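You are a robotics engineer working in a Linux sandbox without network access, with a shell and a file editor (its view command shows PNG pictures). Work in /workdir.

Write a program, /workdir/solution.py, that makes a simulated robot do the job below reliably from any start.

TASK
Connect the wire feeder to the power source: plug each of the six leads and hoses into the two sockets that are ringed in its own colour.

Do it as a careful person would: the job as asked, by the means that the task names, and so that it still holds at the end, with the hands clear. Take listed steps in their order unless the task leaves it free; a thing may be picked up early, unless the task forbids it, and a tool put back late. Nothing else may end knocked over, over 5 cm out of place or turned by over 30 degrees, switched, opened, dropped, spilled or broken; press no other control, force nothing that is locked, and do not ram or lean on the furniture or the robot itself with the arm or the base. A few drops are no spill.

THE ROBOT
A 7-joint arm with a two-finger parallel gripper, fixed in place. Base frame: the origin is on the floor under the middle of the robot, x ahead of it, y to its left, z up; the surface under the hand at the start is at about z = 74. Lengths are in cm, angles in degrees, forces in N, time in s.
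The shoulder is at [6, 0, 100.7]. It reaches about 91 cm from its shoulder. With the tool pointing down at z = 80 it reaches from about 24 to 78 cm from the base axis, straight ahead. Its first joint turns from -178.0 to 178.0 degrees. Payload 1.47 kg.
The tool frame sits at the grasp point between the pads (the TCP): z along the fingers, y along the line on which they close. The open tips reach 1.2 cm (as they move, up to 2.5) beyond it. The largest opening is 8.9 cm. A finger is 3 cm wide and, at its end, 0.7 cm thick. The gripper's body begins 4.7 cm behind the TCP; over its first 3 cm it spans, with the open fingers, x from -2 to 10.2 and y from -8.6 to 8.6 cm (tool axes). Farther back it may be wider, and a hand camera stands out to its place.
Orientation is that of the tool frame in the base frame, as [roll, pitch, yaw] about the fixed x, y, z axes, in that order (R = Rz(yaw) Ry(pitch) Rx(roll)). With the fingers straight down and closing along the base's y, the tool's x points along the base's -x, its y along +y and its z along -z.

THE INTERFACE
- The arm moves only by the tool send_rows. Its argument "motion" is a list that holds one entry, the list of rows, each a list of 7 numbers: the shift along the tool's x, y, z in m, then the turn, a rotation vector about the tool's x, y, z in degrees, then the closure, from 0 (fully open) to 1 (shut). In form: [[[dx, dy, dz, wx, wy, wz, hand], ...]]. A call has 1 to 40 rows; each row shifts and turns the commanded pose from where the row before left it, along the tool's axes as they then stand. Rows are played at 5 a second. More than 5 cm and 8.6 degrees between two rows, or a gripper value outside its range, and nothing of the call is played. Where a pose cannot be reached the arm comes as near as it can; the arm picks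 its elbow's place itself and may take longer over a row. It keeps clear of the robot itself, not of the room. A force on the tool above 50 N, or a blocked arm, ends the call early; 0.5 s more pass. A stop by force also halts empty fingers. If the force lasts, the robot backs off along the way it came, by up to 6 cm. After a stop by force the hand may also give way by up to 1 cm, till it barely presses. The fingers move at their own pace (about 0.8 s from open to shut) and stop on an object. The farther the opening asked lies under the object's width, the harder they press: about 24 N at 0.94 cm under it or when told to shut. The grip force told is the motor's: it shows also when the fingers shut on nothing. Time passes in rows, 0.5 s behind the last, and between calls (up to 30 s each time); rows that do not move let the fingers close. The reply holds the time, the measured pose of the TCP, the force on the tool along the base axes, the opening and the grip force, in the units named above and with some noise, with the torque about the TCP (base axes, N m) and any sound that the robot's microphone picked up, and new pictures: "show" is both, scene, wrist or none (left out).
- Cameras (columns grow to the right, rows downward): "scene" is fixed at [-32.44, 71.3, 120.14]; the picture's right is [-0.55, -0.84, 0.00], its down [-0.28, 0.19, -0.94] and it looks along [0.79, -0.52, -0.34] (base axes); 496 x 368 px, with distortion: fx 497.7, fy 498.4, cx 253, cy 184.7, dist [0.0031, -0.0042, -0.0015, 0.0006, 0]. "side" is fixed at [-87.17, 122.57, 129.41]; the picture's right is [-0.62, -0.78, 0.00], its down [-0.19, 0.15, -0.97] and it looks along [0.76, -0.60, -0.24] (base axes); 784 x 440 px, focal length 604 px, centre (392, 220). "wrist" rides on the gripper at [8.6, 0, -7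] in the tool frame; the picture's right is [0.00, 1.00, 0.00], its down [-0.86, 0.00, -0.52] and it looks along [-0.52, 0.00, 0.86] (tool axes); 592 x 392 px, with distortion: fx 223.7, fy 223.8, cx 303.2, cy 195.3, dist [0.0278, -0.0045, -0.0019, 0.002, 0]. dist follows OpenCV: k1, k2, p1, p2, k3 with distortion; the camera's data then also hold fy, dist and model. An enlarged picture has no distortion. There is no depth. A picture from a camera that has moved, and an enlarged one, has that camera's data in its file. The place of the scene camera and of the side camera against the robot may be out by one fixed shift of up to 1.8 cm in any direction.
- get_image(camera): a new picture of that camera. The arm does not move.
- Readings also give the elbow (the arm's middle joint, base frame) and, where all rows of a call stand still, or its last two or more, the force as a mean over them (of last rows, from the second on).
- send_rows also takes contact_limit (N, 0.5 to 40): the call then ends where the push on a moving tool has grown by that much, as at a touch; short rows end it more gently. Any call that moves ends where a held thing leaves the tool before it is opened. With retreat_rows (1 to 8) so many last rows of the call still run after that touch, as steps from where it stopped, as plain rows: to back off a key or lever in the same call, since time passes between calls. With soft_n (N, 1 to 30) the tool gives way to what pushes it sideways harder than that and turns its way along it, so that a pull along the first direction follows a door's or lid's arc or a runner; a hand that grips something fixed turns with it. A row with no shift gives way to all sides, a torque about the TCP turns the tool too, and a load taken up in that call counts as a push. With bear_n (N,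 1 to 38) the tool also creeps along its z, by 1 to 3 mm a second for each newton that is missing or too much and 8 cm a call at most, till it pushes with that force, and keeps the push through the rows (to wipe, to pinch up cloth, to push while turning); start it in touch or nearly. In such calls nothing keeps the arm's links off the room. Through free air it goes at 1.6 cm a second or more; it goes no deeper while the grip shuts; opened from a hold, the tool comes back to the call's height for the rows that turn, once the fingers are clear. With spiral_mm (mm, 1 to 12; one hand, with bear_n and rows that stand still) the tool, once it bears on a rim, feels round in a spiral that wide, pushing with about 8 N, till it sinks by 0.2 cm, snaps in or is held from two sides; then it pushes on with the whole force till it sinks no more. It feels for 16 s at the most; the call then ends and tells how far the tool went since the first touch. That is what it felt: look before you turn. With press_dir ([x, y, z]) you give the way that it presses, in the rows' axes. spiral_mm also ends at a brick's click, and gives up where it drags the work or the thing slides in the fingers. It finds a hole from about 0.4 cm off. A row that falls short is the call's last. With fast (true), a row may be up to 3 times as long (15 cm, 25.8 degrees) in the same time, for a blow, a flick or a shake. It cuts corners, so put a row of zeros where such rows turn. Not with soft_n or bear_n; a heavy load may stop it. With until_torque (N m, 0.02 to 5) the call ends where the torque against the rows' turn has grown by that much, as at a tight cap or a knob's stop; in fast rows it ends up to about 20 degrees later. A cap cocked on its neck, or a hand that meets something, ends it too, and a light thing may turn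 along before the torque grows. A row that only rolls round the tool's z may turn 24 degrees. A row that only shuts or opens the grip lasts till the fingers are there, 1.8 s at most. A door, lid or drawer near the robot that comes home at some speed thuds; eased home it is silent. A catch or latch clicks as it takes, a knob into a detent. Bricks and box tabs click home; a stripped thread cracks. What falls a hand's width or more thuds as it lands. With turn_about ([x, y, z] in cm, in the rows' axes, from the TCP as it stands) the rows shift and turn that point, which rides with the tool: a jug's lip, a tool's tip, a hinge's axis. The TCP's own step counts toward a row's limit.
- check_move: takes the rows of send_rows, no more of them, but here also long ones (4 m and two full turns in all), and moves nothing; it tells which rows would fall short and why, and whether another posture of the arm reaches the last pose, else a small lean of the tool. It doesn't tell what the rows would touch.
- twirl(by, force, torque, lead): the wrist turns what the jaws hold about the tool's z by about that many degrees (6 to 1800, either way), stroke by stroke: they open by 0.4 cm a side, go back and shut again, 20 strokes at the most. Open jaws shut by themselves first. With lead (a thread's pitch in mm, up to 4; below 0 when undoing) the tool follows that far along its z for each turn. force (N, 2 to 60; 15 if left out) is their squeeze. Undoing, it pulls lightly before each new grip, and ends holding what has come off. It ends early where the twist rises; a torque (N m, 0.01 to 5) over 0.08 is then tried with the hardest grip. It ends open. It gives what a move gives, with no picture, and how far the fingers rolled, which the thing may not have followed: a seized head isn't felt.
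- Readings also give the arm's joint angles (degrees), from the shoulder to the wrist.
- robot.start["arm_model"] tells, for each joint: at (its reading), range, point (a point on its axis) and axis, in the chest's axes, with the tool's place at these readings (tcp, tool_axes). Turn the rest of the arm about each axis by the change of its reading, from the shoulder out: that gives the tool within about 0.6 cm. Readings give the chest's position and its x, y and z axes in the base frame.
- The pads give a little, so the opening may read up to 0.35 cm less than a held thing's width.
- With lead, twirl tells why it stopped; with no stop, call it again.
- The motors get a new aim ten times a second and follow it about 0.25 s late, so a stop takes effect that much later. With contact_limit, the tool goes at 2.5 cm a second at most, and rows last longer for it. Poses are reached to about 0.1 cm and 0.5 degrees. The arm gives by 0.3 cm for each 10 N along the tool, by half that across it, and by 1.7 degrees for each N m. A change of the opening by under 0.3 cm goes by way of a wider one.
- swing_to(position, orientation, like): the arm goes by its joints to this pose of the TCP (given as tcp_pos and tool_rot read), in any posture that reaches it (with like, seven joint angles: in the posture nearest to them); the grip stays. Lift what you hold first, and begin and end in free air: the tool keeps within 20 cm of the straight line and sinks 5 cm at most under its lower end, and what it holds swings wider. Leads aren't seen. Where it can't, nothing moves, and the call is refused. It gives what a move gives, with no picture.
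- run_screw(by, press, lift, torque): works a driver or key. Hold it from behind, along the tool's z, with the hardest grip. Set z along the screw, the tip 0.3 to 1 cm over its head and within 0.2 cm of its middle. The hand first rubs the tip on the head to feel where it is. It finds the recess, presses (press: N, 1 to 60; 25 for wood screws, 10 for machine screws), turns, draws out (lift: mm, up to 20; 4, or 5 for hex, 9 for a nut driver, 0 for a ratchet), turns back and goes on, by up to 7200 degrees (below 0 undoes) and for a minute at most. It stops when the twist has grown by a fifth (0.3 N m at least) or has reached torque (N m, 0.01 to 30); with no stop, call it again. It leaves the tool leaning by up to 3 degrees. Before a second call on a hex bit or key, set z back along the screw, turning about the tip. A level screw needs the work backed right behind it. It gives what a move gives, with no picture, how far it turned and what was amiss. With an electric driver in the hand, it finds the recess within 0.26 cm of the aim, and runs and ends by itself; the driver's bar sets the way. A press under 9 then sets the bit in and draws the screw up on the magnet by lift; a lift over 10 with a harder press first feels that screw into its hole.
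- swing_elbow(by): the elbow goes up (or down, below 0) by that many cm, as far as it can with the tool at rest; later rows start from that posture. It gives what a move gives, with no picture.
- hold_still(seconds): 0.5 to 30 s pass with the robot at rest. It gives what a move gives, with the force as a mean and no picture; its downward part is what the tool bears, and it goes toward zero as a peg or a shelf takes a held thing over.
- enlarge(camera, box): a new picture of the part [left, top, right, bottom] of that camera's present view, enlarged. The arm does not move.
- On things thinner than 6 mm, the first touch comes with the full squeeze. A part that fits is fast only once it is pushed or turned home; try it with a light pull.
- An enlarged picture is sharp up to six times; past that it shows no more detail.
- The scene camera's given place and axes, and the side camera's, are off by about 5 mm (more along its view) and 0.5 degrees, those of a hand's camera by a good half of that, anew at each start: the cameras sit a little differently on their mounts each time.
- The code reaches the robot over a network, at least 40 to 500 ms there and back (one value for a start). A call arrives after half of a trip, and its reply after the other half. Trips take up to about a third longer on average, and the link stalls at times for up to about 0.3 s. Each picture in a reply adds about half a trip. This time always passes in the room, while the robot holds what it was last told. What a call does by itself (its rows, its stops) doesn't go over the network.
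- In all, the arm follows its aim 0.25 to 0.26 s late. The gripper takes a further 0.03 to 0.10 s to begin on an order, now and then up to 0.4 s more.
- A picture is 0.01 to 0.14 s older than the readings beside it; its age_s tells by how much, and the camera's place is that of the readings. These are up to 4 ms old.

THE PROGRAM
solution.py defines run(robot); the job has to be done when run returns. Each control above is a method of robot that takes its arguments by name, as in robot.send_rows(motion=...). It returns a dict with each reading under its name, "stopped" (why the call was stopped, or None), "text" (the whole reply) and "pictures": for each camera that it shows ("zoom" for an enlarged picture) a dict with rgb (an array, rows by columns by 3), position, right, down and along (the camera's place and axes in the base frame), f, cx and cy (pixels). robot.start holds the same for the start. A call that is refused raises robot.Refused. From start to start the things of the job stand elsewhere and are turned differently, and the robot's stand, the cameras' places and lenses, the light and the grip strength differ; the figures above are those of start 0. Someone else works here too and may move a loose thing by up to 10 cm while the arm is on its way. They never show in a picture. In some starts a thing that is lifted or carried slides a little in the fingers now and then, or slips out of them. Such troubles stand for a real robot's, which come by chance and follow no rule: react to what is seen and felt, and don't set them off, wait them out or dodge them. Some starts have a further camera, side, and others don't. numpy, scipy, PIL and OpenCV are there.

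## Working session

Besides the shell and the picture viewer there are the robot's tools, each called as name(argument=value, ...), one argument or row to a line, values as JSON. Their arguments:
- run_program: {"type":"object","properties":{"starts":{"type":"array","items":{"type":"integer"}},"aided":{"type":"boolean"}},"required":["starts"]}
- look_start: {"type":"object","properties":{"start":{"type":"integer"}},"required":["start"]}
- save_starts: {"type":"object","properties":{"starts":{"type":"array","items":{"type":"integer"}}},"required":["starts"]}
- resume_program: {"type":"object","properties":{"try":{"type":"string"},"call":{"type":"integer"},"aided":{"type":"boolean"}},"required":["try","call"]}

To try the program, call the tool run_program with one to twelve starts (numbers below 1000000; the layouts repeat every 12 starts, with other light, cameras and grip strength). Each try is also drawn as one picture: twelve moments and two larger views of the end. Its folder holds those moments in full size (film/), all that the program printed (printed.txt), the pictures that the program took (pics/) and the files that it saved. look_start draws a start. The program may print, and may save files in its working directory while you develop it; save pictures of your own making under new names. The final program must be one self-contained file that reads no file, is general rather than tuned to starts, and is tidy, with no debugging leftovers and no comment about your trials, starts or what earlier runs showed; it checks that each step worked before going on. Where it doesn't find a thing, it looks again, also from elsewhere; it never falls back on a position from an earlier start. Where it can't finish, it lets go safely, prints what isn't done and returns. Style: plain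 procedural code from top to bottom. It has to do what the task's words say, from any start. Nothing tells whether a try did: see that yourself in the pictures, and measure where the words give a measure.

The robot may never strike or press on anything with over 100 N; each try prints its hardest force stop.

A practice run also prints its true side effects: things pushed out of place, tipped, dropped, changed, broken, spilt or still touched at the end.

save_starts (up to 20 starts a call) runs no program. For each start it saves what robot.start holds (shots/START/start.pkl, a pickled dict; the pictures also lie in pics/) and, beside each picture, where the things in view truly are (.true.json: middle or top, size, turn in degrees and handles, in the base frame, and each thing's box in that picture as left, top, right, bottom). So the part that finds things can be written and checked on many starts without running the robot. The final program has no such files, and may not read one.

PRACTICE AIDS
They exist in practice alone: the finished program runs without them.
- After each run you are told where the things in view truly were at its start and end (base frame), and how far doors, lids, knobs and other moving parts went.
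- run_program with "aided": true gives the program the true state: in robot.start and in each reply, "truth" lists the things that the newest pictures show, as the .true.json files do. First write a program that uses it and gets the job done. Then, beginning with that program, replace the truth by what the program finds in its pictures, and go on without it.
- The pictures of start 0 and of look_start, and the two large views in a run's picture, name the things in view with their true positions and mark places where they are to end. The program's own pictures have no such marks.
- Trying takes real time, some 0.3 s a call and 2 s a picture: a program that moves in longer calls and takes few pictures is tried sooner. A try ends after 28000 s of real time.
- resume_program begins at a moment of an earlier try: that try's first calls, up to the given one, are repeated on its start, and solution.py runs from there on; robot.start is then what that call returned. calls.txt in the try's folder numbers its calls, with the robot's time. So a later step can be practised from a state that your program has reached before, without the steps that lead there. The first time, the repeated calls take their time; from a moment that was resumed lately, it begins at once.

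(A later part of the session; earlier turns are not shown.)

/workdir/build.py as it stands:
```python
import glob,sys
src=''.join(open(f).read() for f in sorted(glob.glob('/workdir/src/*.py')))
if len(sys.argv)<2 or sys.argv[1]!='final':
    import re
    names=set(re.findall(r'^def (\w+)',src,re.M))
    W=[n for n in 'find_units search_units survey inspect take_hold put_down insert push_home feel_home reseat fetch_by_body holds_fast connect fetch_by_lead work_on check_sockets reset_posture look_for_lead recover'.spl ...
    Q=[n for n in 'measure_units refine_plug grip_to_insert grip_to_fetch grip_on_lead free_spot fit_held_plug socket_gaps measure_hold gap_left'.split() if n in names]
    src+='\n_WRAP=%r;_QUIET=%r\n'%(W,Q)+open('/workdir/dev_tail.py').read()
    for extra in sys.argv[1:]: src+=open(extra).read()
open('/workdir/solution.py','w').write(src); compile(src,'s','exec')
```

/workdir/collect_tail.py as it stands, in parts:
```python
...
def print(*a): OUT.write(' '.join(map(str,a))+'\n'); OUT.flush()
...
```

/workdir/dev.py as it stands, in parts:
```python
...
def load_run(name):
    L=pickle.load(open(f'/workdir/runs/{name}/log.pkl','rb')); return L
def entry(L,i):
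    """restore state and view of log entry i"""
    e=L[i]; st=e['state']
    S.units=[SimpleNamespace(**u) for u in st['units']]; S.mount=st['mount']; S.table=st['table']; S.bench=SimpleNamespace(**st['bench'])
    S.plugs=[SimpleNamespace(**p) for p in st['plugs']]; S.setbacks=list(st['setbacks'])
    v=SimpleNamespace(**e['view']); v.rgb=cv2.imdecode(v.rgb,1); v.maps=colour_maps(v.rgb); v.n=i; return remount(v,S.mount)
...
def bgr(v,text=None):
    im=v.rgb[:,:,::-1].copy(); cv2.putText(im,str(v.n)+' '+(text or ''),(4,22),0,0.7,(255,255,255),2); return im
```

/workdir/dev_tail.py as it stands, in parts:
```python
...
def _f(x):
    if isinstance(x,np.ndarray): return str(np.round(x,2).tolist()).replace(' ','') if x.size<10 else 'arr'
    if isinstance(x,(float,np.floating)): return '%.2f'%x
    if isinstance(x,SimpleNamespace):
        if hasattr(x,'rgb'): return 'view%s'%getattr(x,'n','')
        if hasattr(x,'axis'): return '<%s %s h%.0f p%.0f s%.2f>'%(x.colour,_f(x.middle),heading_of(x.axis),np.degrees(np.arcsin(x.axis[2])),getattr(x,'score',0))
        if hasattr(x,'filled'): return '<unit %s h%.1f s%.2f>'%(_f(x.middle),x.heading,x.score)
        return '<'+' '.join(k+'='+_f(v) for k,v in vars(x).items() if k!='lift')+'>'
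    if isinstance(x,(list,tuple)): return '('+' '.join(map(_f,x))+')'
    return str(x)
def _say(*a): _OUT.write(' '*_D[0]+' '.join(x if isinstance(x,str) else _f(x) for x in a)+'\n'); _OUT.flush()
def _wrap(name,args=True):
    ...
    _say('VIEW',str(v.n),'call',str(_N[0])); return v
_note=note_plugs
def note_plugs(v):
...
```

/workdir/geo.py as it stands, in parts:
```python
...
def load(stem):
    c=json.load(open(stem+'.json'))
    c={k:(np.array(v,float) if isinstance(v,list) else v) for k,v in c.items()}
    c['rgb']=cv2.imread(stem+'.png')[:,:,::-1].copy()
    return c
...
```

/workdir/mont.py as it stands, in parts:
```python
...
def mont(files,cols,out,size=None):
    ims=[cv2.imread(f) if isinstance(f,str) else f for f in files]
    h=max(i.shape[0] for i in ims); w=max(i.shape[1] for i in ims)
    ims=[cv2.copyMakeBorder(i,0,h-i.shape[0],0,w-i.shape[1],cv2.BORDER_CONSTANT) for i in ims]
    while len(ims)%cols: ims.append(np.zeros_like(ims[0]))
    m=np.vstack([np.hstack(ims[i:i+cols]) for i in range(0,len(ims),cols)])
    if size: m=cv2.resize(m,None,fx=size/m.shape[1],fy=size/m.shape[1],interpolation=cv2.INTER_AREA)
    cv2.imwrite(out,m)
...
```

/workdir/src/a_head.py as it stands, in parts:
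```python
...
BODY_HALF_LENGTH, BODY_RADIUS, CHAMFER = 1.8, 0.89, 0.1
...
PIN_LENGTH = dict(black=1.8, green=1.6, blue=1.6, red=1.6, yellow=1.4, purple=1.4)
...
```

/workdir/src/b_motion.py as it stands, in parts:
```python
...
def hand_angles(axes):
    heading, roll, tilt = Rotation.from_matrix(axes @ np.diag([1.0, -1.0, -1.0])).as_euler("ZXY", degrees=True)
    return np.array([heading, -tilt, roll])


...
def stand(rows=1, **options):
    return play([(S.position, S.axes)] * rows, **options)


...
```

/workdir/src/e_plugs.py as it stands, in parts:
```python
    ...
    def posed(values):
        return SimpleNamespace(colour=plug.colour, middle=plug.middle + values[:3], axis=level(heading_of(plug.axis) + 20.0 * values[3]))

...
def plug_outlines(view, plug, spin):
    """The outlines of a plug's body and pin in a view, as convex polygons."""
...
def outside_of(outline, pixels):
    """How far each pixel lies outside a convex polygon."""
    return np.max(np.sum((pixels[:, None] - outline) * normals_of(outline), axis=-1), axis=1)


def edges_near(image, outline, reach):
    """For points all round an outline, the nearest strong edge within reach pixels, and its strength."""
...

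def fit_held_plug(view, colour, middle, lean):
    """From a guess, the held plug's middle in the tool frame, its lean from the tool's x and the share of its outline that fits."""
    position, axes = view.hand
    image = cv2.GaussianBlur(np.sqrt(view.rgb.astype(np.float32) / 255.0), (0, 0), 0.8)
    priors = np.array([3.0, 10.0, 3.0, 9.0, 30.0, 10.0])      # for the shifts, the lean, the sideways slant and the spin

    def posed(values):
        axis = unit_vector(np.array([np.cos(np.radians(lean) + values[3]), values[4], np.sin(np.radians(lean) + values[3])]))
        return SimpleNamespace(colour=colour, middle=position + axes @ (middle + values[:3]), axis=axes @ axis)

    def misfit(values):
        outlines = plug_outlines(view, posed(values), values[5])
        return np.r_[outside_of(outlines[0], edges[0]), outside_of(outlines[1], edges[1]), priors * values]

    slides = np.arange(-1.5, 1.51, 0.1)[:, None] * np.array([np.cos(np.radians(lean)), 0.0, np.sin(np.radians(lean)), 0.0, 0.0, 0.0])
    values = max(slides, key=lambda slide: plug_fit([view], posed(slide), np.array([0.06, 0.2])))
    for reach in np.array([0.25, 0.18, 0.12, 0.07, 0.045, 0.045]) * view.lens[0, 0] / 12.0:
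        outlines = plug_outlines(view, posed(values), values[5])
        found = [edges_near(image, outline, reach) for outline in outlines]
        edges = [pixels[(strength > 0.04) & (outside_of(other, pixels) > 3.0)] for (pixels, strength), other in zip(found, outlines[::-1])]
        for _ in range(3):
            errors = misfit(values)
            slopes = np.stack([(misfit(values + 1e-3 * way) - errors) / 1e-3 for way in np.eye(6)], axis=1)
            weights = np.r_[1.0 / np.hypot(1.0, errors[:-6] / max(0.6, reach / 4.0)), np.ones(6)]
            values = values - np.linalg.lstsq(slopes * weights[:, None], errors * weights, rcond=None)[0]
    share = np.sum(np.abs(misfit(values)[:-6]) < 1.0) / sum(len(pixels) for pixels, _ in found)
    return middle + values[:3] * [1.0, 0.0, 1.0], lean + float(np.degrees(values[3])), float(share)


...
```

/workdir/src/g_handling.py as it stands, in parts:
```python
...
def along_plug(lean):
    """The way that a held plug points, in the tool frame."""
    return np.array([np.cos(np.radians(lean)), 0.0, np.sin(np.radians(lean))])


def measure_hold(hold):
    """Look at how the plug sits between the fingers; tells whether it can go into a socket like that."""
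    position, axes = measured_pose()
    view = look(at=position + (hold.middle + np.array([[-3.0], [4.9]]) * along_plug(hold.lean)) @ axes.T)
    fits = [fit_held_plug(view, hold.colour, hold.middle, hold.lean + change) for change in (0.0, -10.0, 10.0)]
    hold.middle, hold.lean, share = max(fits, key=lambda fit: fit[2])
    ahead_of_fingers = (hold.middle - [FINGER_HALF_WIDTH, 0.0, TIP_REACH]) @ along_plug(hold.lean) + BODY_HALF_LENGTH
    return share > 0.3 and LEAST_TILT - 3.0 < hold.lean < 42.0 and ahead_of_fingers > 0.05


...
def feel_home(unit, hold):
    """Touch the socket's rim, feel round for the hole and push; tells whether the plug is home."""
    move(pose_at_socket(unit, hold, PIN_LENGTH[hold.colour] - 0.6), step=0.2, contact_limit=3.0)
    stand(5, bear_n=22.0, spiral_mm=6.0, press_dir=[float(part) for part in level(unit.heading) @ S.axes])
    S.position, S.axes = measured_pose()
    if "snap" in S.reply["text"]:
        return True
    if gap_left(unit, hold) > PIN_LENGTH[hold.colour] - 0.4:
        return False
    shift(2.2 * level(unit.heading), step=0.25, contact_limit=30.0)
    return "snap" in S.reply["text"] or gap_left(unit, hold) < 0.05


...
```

```bash
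cd /workdir && cat > t8.py <<'E'
from dev import *
import re
name=sys.argv[1]
L=load_run(name)
lines=open(f'runs/{name}/out.txt').read().split('\n')
ims=[];col=None;n=None;fits=[]
want=[int(x) for x in sys.argv[2:]]
for l in lines:
    if 'insert <unit' in l: col=re.search(r'colour=(\w+)',l).group(1)
    if 'VIEW' in l: n=int(l.split()[1]); fits=[]
    m=re.search(r'fit_held_plug \((\[.*\]) (\S+) (\S+)\)',l)
    if m: fits.append((np.array(eval(m.group(1))),float(m.group(2)),float(m.group(3))))
    if 'measure_hold' in l and (not want or n in want):
        v=entry(L,n); k=2
        im=cv2.resize(bgr(v),None,fx=k,fy=k,interpolation=cv2.INTER_CUBIC)
        pos,ax=v.hand
        for (mid,lean,sh),c in zip(fits,[(0,255,0),(255,255,0),(0,0,255)]):
            p=SimpleNamespace(colour=col,middle=pos+ax@mid,axis=ax@along_plug(lean))
            for o in plug_outlines(v,p,0.0): cv2.polylines(im,[np.int32((o+.5)*k-.5)],True,c,1)
        print(n,col,fits)
        ims.append(im[:,350:-350])
mont(ims,len(ims) if len(ims)<5 else 6,'v/m.png',(484,784) if len(ims)<5 else (242,392))
E
cat mont.py; python3 t8.py 012_start2 19 20
```

```text
import sys,cv2,numpy as np
def mont(files,cols,out,size=None):
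    ims=[cv2.imread(f) if isinstance(f,str) else f for f in files]
    h=max(i.shape[0] for i in ims); w=max(i.shape[1] for i in ims)
    ims=[cv2.copyMakeBorder(i,0,h-i.shape[0],0,w-i.shape[1],cv2.BORDER_CONSTANT) for i in ims]
    while len(ims)%cols: ims.append(np.zeros_like(ims[0]))
    m=np.vstack([np.hstack(ims[i:i+cols]) for i in range(0,len(ims),cols)])
    if size: m=cv2.resize(m,None,fx=size/m.shape[1],fy=size/m.shape[1],interpolation=cv2.INTER_AREA)
    cv2.imwrite(out,m)
if __name__=='__main__':
    mont(sys.argv[2:],int(sys.argv[1]),'v/m.png')
19 purple [(array([0.02, 0.  , 2.34]), 12.58, 0.6), (array([0.04, 0.  , 2.33]), 11.94, 0.59), (array([-0.14,  0.  ,  2.56]), 19.9, 0.56)]
20 purple [(array([-0.22,  0.  ,  2.43]), 13.33, 0.67), (array([-0.21,  0.  ,  2.42]), 13.13, 0.68), (array([-0.22,  0.  ,  2.43]), 13.48, 0.68)]Traceback (most recent call last):
  File "/workdir/t8.py", line 22, in <module>
    mont(ims,len(ims) if len(ims)<5 else 6,'v/m.png',(484,784) if len(ims)<5 else (242,392))
    ~~~~^^^^^^^^^^^^^^^^^^^^^^^^^^^^^^^^^^^^^^^^^^^^^^^^^^^^^^^^^^^^^^^^^^^^^^^^^^^^^^^^^^^^
  File "/workdir/mont.py", line 8, in mont
    if size: m=cv2.resize(m,None,fx=size/m.shape[1],fy=size/m.shape[1],interpolation=cv2.INTER_AREA)
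                                    ~~~~^~~~~~~~~~~
TypeError: unsupported operand type(s) for /: 'tuple' and 'int'
```

View /workdir/v/m.png

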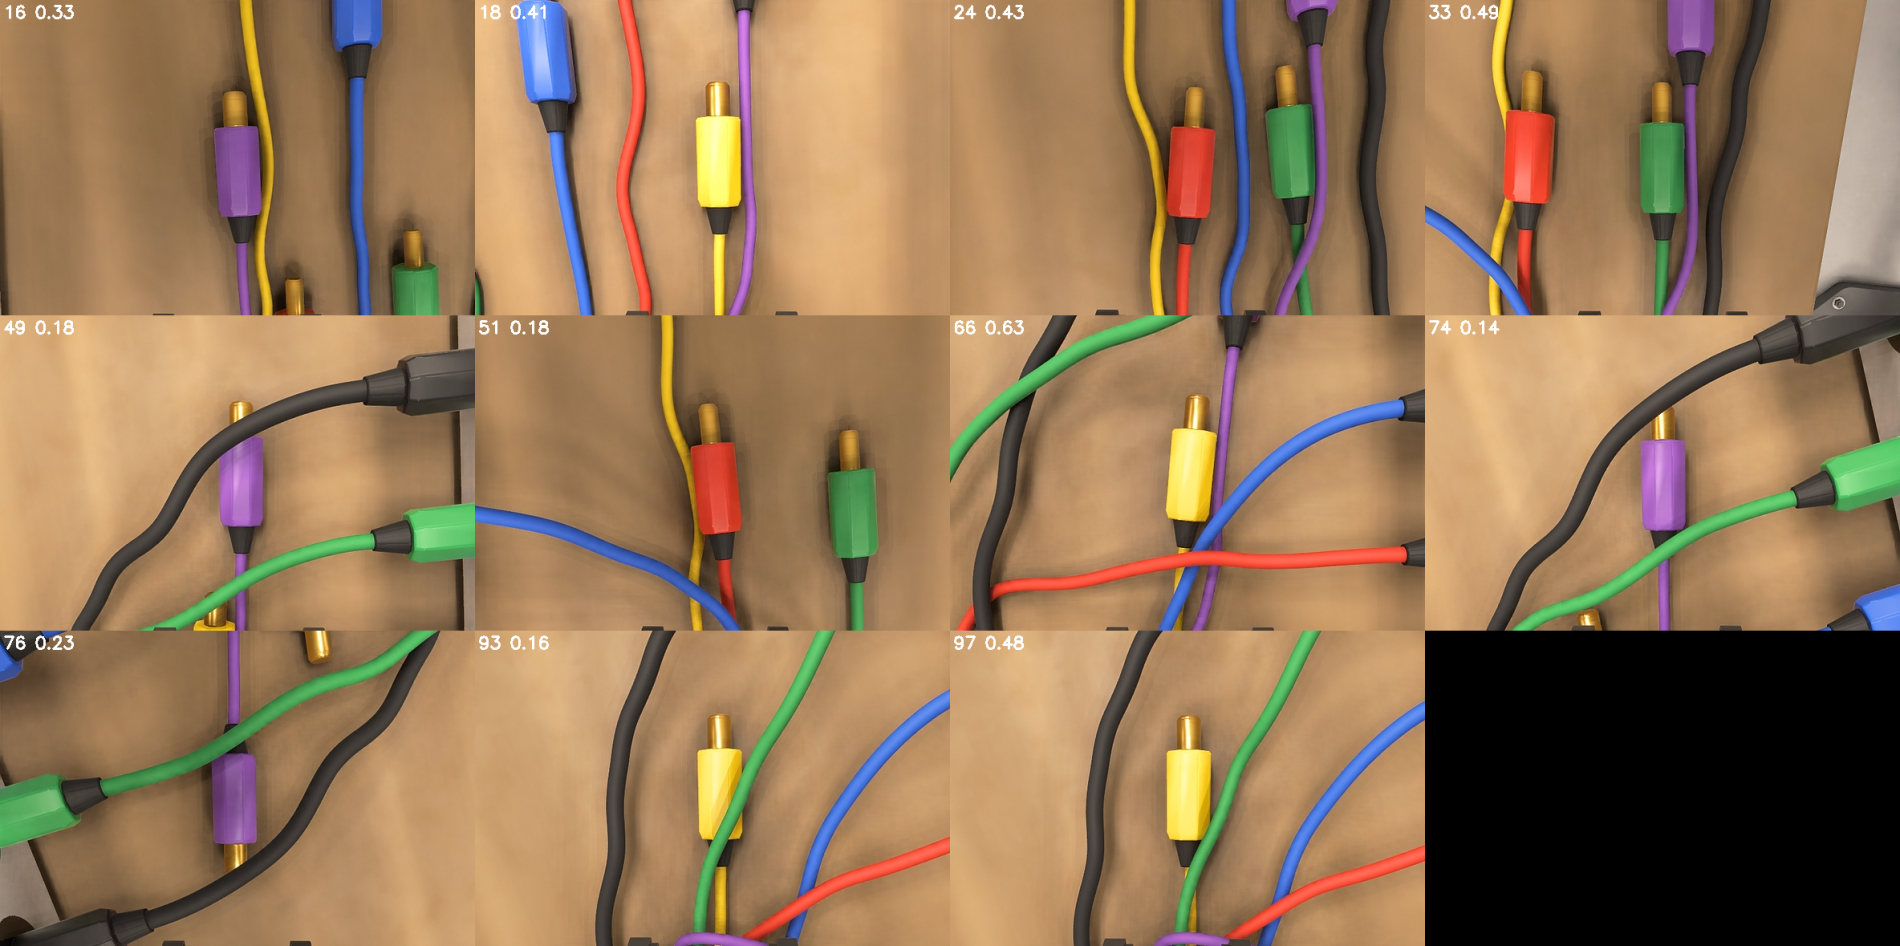

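```bash
cd /workdir && sed -i "s|^mont(.*|mont(ims,min(len(ims),6),'v/m.png',min(1500,484*len(ims)))|" t8.py && python3 t8.py 012_start2 19 20
```

```text
19 purple [(array([0.02, 0.  , 2.34]), 12.58, 0.6), (array([0.04, 0.  , 2.33]), 11.94, 0.59), (array([-0.14,  0.  ,  2.56]), 19.9, 0.56)]
20 purple [(array([-0.22,  0.  ,  2.43]), 13.33, 0.67), (array([-0.21,  0.  ,  2.42]), 13.13, 0.68), (array([-0.22,  0.  ,  2.43]), 13.48, 0.68)]
```

View /workdir/v/m.png

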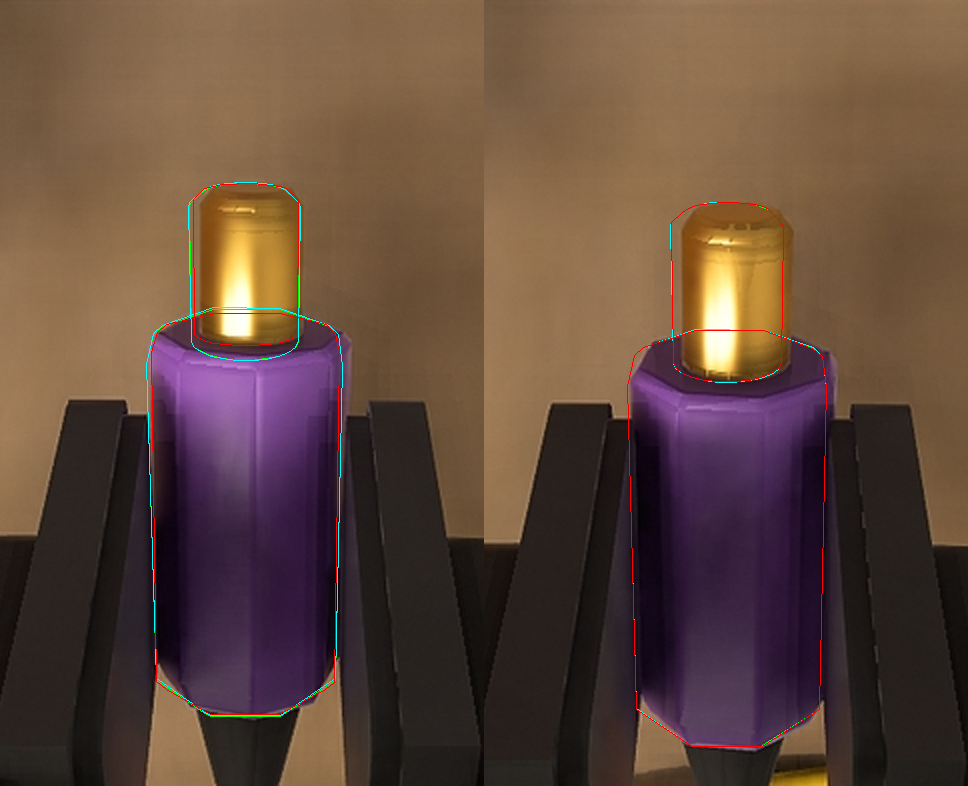

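```bash
cd /workdir && cat t7.py | head -50; python3 - <<'E'
import pickle
L=pickle.load(open('/workdir/runs/012_start2/log.pkl','rb'))
print([t for t in L[10]['truth'] if 'plug' in t['name']][:2] if isinstance(L[10]['truth'],list) else L[10]['truth'])
E
```

```text
from dev import *
name='011_start2'; L=load_run(name)
for i in (129,130):
    v=entry(L,i)
    for u in S.units[i-129:i-128]: print({c:seat_gap(v,u,c) for c in u.colours})
v=entry(L,21); print(fit_held_plug(v,'red',np.array([0.15,0,2.3]),20.))
for n,l in tagged(name,'refine_plug')[:16]:
    w=loose_things(entry(L,n-1)); v=loose_things(entry(L,n)); c=l.split('<')[1].split()[0]
    if c=='purple': continue
    t=min([t for t in L[n]['truth'] if t['name']==c+' plug'],key=lambda t:np.linalg.norm(np.array(t['centre'])-v.place))
    P=max(find_plugs(v,[c],np.array(t['centre']),9),key=lambda p:p.score); Q=refine_plug([w,v],P);e=Q.middle+Q.axis*(PIN_LENGTH[c]-1.2)/2-t['centre']
    print(c,round(P.score,2),round(Q.score,2),np.round([e@Q.axis,e@np.cross(UP,Q.axis),e[2]],2),round((heading_of(Q.axis)-t['yaw'])%180-90,1))
[{'name': 'black plug', 'centre': [43.4, 9.1, 74.9], 'size': [1.8, 1.8, 6.6], 'yaw': 0.0, 'tilt': 90, 'foot_top_z': [74.0, 75.8]}, {'name': 'black plug', 'centre': [43.8, -57.5, 74.9], 'size': [1.8, 1.8, 6.6], 'yaw': 0.0, 'tilt': 90, 'foot_top_z': [74.0, 75.8]}]
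```

```bash
cd /workdir && cat > t9.py <<'E'
from dev import *
import re,inspect as _i
src=open('src/e_plugs.py').read()
def cases(name):
    L=load_run(name); col=None;out=[]
    for l in open(f'runs/{name}/out.txt'):
        m=re.search(r'> insert .*colour=(\w+) middle=(\[.*\]) lean=(\S+)>',l)
        if m: col,mid,lean=m.group(1),np.array(eval(m.group(2))),float(m.group(3))
        if 'VIEW' in l: n=int(l.split()[1])
        if '= measure_hold' in l and col: out.append((L,n,col,mid,lean))
    return out
def true_tip(L,n,col,v):
    ts=[t for t in (L[n]['truth'] or []) if t['name']==col+' plug']
    if not ts: return None
    t=min(ts,key=lambda t:np.linalg.norm(np.array(t['centre'])-v.hand[0]))
    return np.array(t['centre']),t['tilt']
if __name__=='__main__':
  for name in sys.argv[1:]:
    for L,n,col,mid,lean in cases(name):
        v=entry(L,n); pos,ax=v.hand; tt=true_tip(L,n,col,v); s=''
        t0=time.time()
        for ch,sp in ((0,0),(0,.39),(-10,0),(-10,.39),(10,0),(10,.39)):
            m,le,sh=fit_held_plug(v,col,mid,lean+ch,sp)
            c=pos+ax@(m+along_plug(le)*(PIN_LENGTH[col]-1.2)/2)
            s+=' | %4.1f %5.2f %.2f'%(le,(c[2]-tt[0][2]) if tt else c[2]-78.8,sh)
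        print(name[:3],n,col[:3],'tilt %.0f'%hand_angles(ax)[1],tt[1] if tt else '--',s)
E
python3 - <<'E'
import re
p='/workdir/src/e_plugs.py'; s=open(p).read()
s=s.replace("def fit_held_plug(view, colour, middle, lean):","def fit_held_plug(view, colour, middle, lean, spin):")
s=s.replace("""        outlines = plug_outlines(view, posed(values), values[5])
        return np.r_""","""        outlines = plug_outlines(view, posed(values), spin + values[5])
        return np.r_""")
s=s.replace("""        outlines = plug_outlines(view, posed(values), values[5])
        found""","""        outlines = plug_outlines(view, posed(values), spin + values[5])
        found""")
s=s.replace("share = np.sum(np.abs(misfit(values)[:-6]) < 1.0) /","share = np.sum(np.exp(-(misfit(values)[:-6] / 0.8) ** 2)) /")
open(p,'w').write(s)
E
time python3 t9.py 012_start2
```

```text
012 10 pur tilt 20 --  | 17.9  0.07 0.50 | 21.3  0.02 0.57 | 17.3  0.08 0.51 | 20.7  0.02 0.57 | 18.5  0.06 0.50 | 22.0  0.01 0.57
012 13 yel tilt 20 90  | 21.2  0.04 0.49 | 28.7  0.03 0.45 | 20.7  0.04 0.50 | 22.6  0.02 0.58 | 22.2  0.01 0.51 | 29.1  0.03 0.45
012 16 red tilt 20 93  | 19.1 -0.03 0.52 | 19.5 -0.04 0.52 | 18.9 -0.02 0.52 | 19.0 -0.02 0.50 | 19.4 -0.04 0.52 | 19.8 -0.05 0.51
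012 19 pur tilt 20 --  | 12.8  0.13 0.47 | 19.9 -0.12 0.43 | 11.9  0.16 0.46 | 18.9 -0.11 0.42 | 19.8 -0.12 0.42 | 20.9 -0.14 0.43
012 20 pur tilt 13 --  | 13.4 -0.03 0.53 | 16.4 -0.13 0.42 | 13.2 -0.02 0.53 | 14.3 -0.06 0.53 | 13.8 -0.03 0.53 | 16.4 -0.12 0.53
012 23 gre tilt 20 90  | 21.4 -0.01 0.58 | 21.2 -0.01 0.58 | 21.1 -0.01 0.57 | 20.9 -0.01 0.57 | 21.6 -0.02 0.59 | 21.3 -0.02 0.58
012 26 yel tilt 20 90  | 19.8  0.09 0.59 | 19.7  0.10 0.57 | 19.7  0.09 0.58 | 19.3  0.10 0.57 | 20.0  0.09 0.59 | 28.1  0.08 0.50
012 29 blu tilt 20 90  | 20.4  0.01 0.55 | 21.3  0.01 0.56 | 19.9  0.02 0.55 | 21.8  0.00 0.54 | 22.2 -0.01 0.53 | 24.0 -0.03 0.52
012 32 red tilt 20 90  | 20.4  0.11 0.62 | 22.9  0.03 0.61 | 19.8  0.12 0.62 | 22.4  0.04 0.60 | 20.8  0.10 0.61 | 23.5  0.03 0.61
012 35 blu tilt 20 90  | 20.2 -0.08 0.48 | 20.8 -0.11 0.49 | 21.3 -0.13 0.52 | 20.3 -0.10 0.50 | 21.7 -0.13 0.52 | 21.1 -0.11 0.50
012 38 bla tilt 20 90  | 21.5 -0.05 0.46 | 21.1 -0.04 0.47 | 21.1 -0.04 0.49 | 20.9 -0.04 0.47 | 21.7 -0.05 0.48 | 21.3 -0.05 0.48
012 41 bla tilt 20 90  | 20.2 -0.03 0.59 | 20.3 -0.03 0.57 | 20.1 -0.03 0.59 | 20.0 -0.04 0.58 | 20.4 -0.03 0.60 | 20.5 -0.04 0.58
012 44 gre tilt 20 90  | 22.3  0.01 0.50 | 24.6 -0.03 0.52 | 21.6  0.01 0.48 | 24.2 -0.02 0.50 | 24.9 -0.05 0.55 | 25.2 -0.10 0.54
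real	0m9.418s
user	0m9.275s
sys	0m0.105s
```

```bash
cd /workdir && python3 - <<'E'
p='/workdir/src/e_plugs.py'; s=open(p).read()
old="""        outlines = plug_outlines(view, posed(values), spin + values[5])
        found = [edges_near(image, outline, reach) for outline in outlines]
        edges = [pixels[(strength > 0.04) & (outside_of(other, pixels) > 3.0)] for (pixels, strength), other in zip(found, outlines[::-1])]
"""
new="""        plug = posed(values)
        outlines = plug_outlines(view, plug, spin + values[5])
        found = [edges_near(image, outline, reach) for outline in outlines]
        in_front = (False, (view.place - plug.middle) @ plug.axis > BODY_HALF_LENGTH)
        edges = [pixels[(strength > 0.04) & (whole | (outside_of(other, pixels) > 3.0))]
                 for (pixels, strength), other, whole in zip(found, outlines[::-1], in_front)]
"""
assert old in s
open(p,'w').write(s.replace(old,new))
E
time python3 t9.py 012_start2 011_start2
```

```text
012 10 pur tilt 20 --  | 15.2  0.13 0.52 | 16.2  0.05 0.50 | 15.2  0.13 0.51 | 17.7 -0.08 0.58 | 20.3  0.03 0.55 | 21.4  0.00 0.61
012 13 yel tilt 20 90  | 15.4  0.18 0.49 | 22.1 -0.01 0.49 | 15.5  0.17 0.46 | 20.5 -0.23 0.48 | 21.6  0.01 0.55 | 26.9 -0.09 0.48
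012 16 red tilt 20 93  | 18.6 -0.01 0.56 | 18.6 -0.01 0.54 | 18.5 -0.01 0.55 | 18.4 -0.01 0.55 | 18.7 -0.02 0.56 | 18.7 -0.02 0.55
012 19 pur tilt 20 --  | 20.9 -0.06 0.48 | 21.2 -0.13 0.49 | 13.9  0.10 0.51 | 16.7 -0.18 0.46 | 21.4 -0.14 0.49 | 21.4 -0.15 0.50
012 20 pur tilt 13 --  | 14.3 -0.06 0.62 | 14.7 -0.08 0.49 | 14.2 -0.05 0.61 | 14.5 -0.07 0.50 | 14.4 -0.05 0.62 | 14.9 -0.07 0.59
012 23 gre tilt 20 90  | 21.7 -0.02 0.62 | 21.4 -0.02 0.63 | 21.5 -0.02 0.63 | 21.4 -0.02 0.63 | 21.7 -0.02 0.63 | 21.6 -0.01 0.63
012 26 yel tilt 20 90  | 16.0  0.15 0.54 | 15.9  0.16 0.55 | 16.0  0.15 0.54 | 15.6  0.17 0.55 | 17.3  0.12 0.55 | 21.7  0.04 0.51
012 29 blu tilt 20 90  | 21.3  0.01 0.64 | 21.4  0.01 0.62 | 21.1 -0.00 0.60 | 21.6  0.00 0.60 | 22.5 -0.06 0.56 | 26.4 -0.21 0.58
012 32 red tilt 20 90  | 21.3  0.10 0.68 | 22.9  0.03 0.66 | 14.5  0.21 0.57 | 22.8  0.03 0.66 | 21.4  0.10 0.69 | 23.0  0.03 0.66
012 35 blu tilt 20 90  | 21.7 -0.14 0.58 | 21.3 -0.11 0.57 | 17.4 -0.15 0.59 | 17.3 -0.15 0.59 | 21.9 -0.14 0.58 | 21.5 -0.12 0.56
012 38 bla tilt 20 90  | 22.8 -0.03 0.53 | 22.7 -0.03 0.52 | 22.7 -0.04 0.53 | 22.6 -0.07 0.53 | 22.8 -0.03 0.53 | 22.7 -0.03 0.51
012 41 bla tilt 20 90  | 21.8 -0.02 0.61 | 21.9 -0.02 0.62 | 21.8 -0.03 0.62 | 21.9 -0.05 0.61 | 21.9 -0.03 0.62 | 22.1 -0.05 0.61
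012 44 gre tilt 20 90  | 21.7  0.02 0.55 | 24.3 -0.03 0.54 | 18.0  0.06 0.48 | 18.2 -0.17 0.60 | 25.9 -0.14 0.58 | 24.4 -0.09 0.58
real	0m9.561s
user	0m9.442s
sys	0m0.183s
```

```bash
cd /workdir && python3 - <<'E'
p='/workdir/src/e_plugs.py'; s=open(p).read()
old="""        outlines = plug_outlines(view, posed(values), spin + values[5])
        found = [edges_near(image, outline, reach) for outline in outlines]
        edges = [pixels[(strength > 0.04) & (outside_of(other, pixels) > 3.0)] for (pixels, strength), other in zip(found, outlines[::-1])]
"""
new="""        plug = posed(values)
        outlines = plug_outlines(view, plug, spin + values[5])
        found = [edges_near(image, outline, reach) for outline in outlines]
        in_front = (False, (view.place - plug.middle) @ plug.axis > BODY_HALF_LENGTH)
        edges = [pixels[(strength > 0.04) & (whole | (outside_of(other, pixels) > 3.0))]
                 for (pixels, strength), other, whole in zip(found, outlines[::-1], in_front)]
"""
assert new in s
open(p,'w').write(s.replace(new,old))
p='/workdir/src/g_handling.py'; s=open(p).read()
old="""    fits = [fit_held_plug(view, hold.colour, hold.middle, hold.lean + change) for change in (0.0, -10.0, 10.0)]
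    hold.middle, hold.lean, share = max(fits, key=lambda fit: fit[2])
"""
new="""    fits = [fit_held_plug(view, hold.colour, hold.middle, hold.lean + change, spin)
            for change, spin in itertools.product((0.0, -10.0, 10.0), (0.0, np.pi / 8.0))]
    hold.middle, hold.lean, share = max(fits, key=lambda fit: fit[2] - 0.012 * abs(fit[1] - hold.lean))
"""
assert old in s; s=s.replace(old,new)
s=s.replace("return share > 0.3 and","return share > 0.22 and")
s=s.replace("stand(5, bear_n=22.0,","stand(5, bear_n=13.0,")
open(p,'w').write(s)
E
sed -i 's/ fit_held_plug socket_gaps/ socket_gaps/' build.py
python3 - <<'E'
p='/workdir/dev_tail.py'; s=open(p).read()
s=s.replace("    return str(x)\n","    if isinstance(x,dict): return ' '.join(k[:3]+':'+_f(v) for k,v in x.items())\n    return str(x)\n")
s=s.replace("_note=note_plugs","""_mh=measure_hold
def measure_hold(h):
    r=_mh(h); _say('hold',h); return r
_note=note_plugs""")
open(p,'w').write(s)
E
python3 build.py
```

```text
(no output)
```

run_program(
  starts=[1],
  aided=true,
)

```text
start 1: the program ran to its end; ended at 607 s after 323 calls; force stops 0; side effects: none; picture: runs/013_start1/film.png
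truly, at the start (base frame, cm): black weld lead middle [41.2, 20.7, 74.8]; black plug middle [22.5, 48.2, 75.0], turned 35.0 degrees; black plug middle [62.9, -4.3, 74.9], turned 48.0 degrees; green gas hose middle [25.7, 45.9, 77.5]; green plug middle [2.8, 48.5, 74.9], turned 54.0 degrees; green plug middle [29.7, 68.8, 83.7], turned -166.0 degrees; blue water hose middle [42.1, 23.4, 74.4]; blue plug middle [17.6, 45.8, 74.9], turned 48.0 degrees; blue plug middle [66.5, 0.8, 74.9], turned 47.0 degrees; red water hose middle [35.6, 35.9, 74.4]; red plug middle [12.1, 59.4, 74.9], turned 48.0 degrees; red plug middle [58.8, 12.1, 74.9], turned 45.0 degrees; yellow motor lead middle [49.0, 29.7, 74.4]; yellow plug middle [23.9, 51.3, 74.9], turned 49.0 degrees; yellow plug middle [74.1, 8.2, 74.9], turned 49.0 degrees; purple sensor lead middle [38.9, 43.3, 74.4]
truly, at the end (base frame, cm): black weld lead middle [32.9, 38.6, 77.6]; black plug middle [26.0, 63.0, 78.8], turned -115.0 degrees; black plug middle [57.1, 32.8, 78.8], turned -114.0 degrees; green gas hose middle [21.5, 33.2, 67.6]; green plug middle [13.8, 28.9, 40.4], turned 151.0 degrees; green plug middle [45.1, 42.8, 78.3], turned 80.0 degrees; blue water hose middle [41.5, 31.1, 76.7]; blue plug middle [33.1, 55.9, 78.8], turned -43.0 degrees; blue plug middle [68.2, 22.8, 78.8], turned 136.0 degrees; red water hose middle [36.8, 32.4, 76.0]; red plug middle [36.6, 52.4, 78.8], turned -45.0 degrees; red plug middle [60.8, 29.4, 78.8], turned 138.0 degrees; yellow motor lead middle [46.8, 24.6, 75.8]; yellow plug middle [40.1, 48.8, 78.7], turned -45.0 degrees; yellow plug middle [71.9, 19.3, 78.8], turned 138.0 degrees; purple sensor lead middle [41.5, 28.8, 75.7]
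Not done: the green lead is not fully plugged into the left unit.
Not done: the green lead is not fully plugged into the right unit.
real 1158 s, clock 607, setbacks ['green', 'blue', 'black', 'green', 'blue', 'green', 'green', 'blue', 'green', 'green', 'green', 'green', 'green', 'green']
```

run_program(
  starts=[3],
  aided=true,
)

```text
start 3: the program ran to its end; ended at 801 s after 372 calls; force stops 0; side effects: none; picture: runs/014_start3/film.png
truly, at the start (base frame, cm): black weld lead middle [38.2, 6.8, 74.4]; black plug middle [38.8, 40.1, 74.9], turned -1.0 degrees; black plug middle [37.8, -26.5, 74.9], turned -1.0 degrees; green gas hose middle [43.1, 13.3, 74.4]; green plug middle [44.2, 46.5, 74.9], turned -2.0 degrees; green plug middle [41.9, -19.9, 74.9], turned -2.0 degrees; blue water hose middle [46.5, -4.0, 74.4]; blue plug middle [47.1, 29.2, 74.9], turned -1.0 degrees; blue plug middle [46.0, -37.2, 74.9], turned -1.0 degrees; red water hose middle [61.9, 22.6, 74.4]; red plug middle [65.9, 55.5, 74.9], turned -14.0 degrees; red plug middle [59.0, -10.5, 74.9], turned -6.0 degrees; yellow motor lead middle [52.6, 9.1, 74.4]; yellow plug middle [53.0, 42.2, 74.9], turned -1.0 degrees; yellow plug middle [52.2, -24.0, 74.9], turned -1.0 degrees; purple sensor lead middle [57.4, 10.0, 74.4]
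truly, at the end (base frame, cm): black weld lead middle [47.5, 14.7, 76.7]; black plug middle [59.5, 37.5, 78.8], turned -89.0 degrees; black plug middle [62.0, -7.2, 78.8], turned 95.0 degrees; green gas hose middle [46.0, 13.6, 76.4]; green plug middle [59.3, 32.6, 78.8], turned -91.0 degrees; green plug middle [61.4, -2.2, 78.8], turned 95.0 degrees; blue water hose middle [50.6, 2.1, 76.0]; blue plug middle [59.3, 27.6, 78.8], turned -90.0 degrees; blue plug middle [63.3, -22.1, 78.8], turned 94.0 degrees; red water hose middle [46.5, 2.6, 75.9]; red plug middle [59.3, 22.6, 78.7], turned -91.0 degrees; red plug middle [62.3, -12.2, 78.7], turned 95.0 degrees; yellow motor lead middle [49.5, -3.8, 75.7]; yellow plug middle [59.1, 17.6, 78.7], turned -91.0 degrees; yellow plug middle [63.7, -27.1, 78.8], turned 95.0 degrees; purple sensor lead middle [52.5, 1.7, 76.1]
Not done: the black lead is not fully plugged into the left unit.
Not done: the red lead is not fully plugged into the left unit.
Not done: the yellow lead is not fully plugged into the left unit.
real 1502 s, clock 801, setbacks ['red', 'yellow', 'black', 'yellow', 'black', 'yellow']
```

View /workdir/runs/013_start1/film.png

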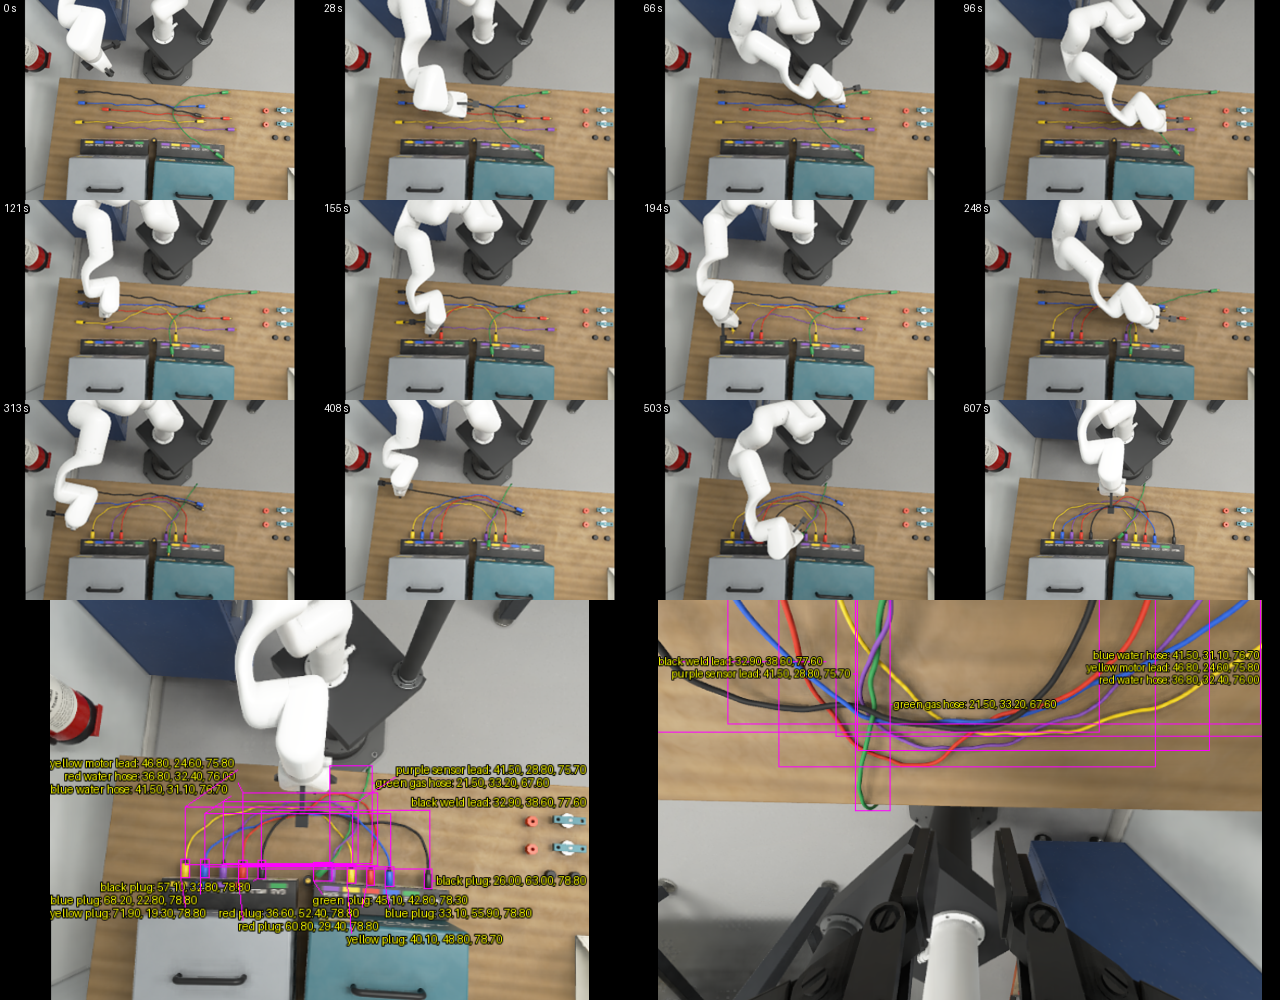

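```bash
cd /workdir && cat > s.sh <<'E'
#!/bin/bash
# summary of a run
grep -n 'work_on\|socket_gaps\|< push_home False\|< feel_home\|measure_hold False\|reseat\|> fetch\|take_hold False\|> survey\|holds_fast False\|Trace\|Error\|reset_post\|passed its limit\|blocked\|heard: [^s]\|left the tool\|look_for\|= grip_on_lead' runs/$1/out.txt | sed 's/  */ /g; s/<unit[^>]*>//; s/<position[^>]*>//; s/(the readings.*//' | cut -c1-${2:-130}
E
chmod +x s.sh; ./s.sh 013_start1
```

```text
11: > reset_posture
14: < reset_posture True
39:> work_on <green [29.65,69.19,83.67] h108 p0 s0.92>
51: > fetch_by_lead <green [29.76,68.55,83.99] h106 p0 s0.99> view8
52: = grip_on_lead 
56: = grip_on_lead 
71:> work_on <yellow [23.63,51.29,74.87] h144 p0 s0.90>
107:> work_on <red [58.54,12.18,74.87] h-48 p0 s0.92>
143:> work_on <purple [63.37,21.3,74.87] h-48 p0 s1.00>
179:> work_on <yellow [73.87,8.55,74.87] h-48 p0 s1.00>
215:> work_on <purple [14.33,65.43,74.87] h132 p0 s0.83>
244: < push_home False
255: < feel_home True
264:> work_on <blue [18.05,45.54,74.87] h132 p0 s0.78>
281: < take_hold False
283:> work_on <red [13.5,58.22,74.87] h132 p0 s0.87>
320:> work_on <black [19.75,46.22,74.87] h120 p0 s0.79>
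337: < take_hold False
339:> work_on <green [17.76,79.55,74.87] h106 p0 s0.99>
345:> work_on <blue [66.33,0.9,74.87] h-48 p0 s0.94>
381:> work_on <blue [17.9,44.24,74.87] h120 p0 s0.77>
392: > fetch_by_body <blue [17.63,43.79,75.1] h125 p0 s0.95>  view38
406:> work_on <green [46.45,50.4,83.67] h48 p0 s0.60>
418: > fetch_by_lead <green [45.99,49.95,84.19] h43 p0 s0.97> view40
419: = grip_on_lead 
423: = grip_on_lead 
438:> work_on <green [44.49,48.95,74.87] h43 p0 s0.97>
449: > fetch_by_lead <green [44.58,48.19,84.18] h44 p0 s0.58> view43
450: = grip_on_lead None
451:> work_on <black [62.71,-4.15,74.87] h-48 p0 s1.00>
487:> work_on <blue [22.63,46.79,74.87] h125 p0 s0.95>
497: > fetch_by_lead <blue [20.08,46.21,74.96] h114 p0 s0.95> view48
498: = grip_on_lead 
502: = grip_on_lead 
517:> work_on <black [19.77,54.58,74.87] h120 p0 s0.91>
553:> work_on <green [-10.24,58.15,74.87] h144 p0 s0.67>
559:> work_on <green [44.58,48.19,84.18] h44 p0 s0.58>
571: > fetch_by_lead <green [44.63,42.61,75.83] h6 p0 s0.77> view55
572: = grip_on_lead None
573:> work_on <green [44.63,42.61,75.83] h6 p0 s0.77>
581:> work_on <blue [17.35,43.55,74.87] h108 p0 s0.79>
617:> work_on <green [49.16,42.01,74.87] h0 p0 s0.61>
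627: > fetch_by_lead <green [44.46,42.95,75.19] h4 p0 s0.75> view62
628: = grip_on_lead None
629:> work_on <green [44.64,44.36,74.87] h-168 p0 s0.65>
642: = socket_gaps blu:0.05 gre:None bla:-0.00 pur:0.15 yel:0.10 red:0.10
647: = socket_gaps red:0.10 bla:0.05 gre:None yel:0.05 blu:0.05 pur:0.10
648:> survey -16.00
665:> work_on <green [45.42,44.36,74.87] h180 p0 s0.62>
678: = socket_gaps blu:0.05 gre:None bla:-0.00 pur:0.10 yel:0.05 red:0.10
683: = socket_gaps red:0.10 bla:0.05 gre:None yel:0.05 blu:0.10 pur:0.10
```

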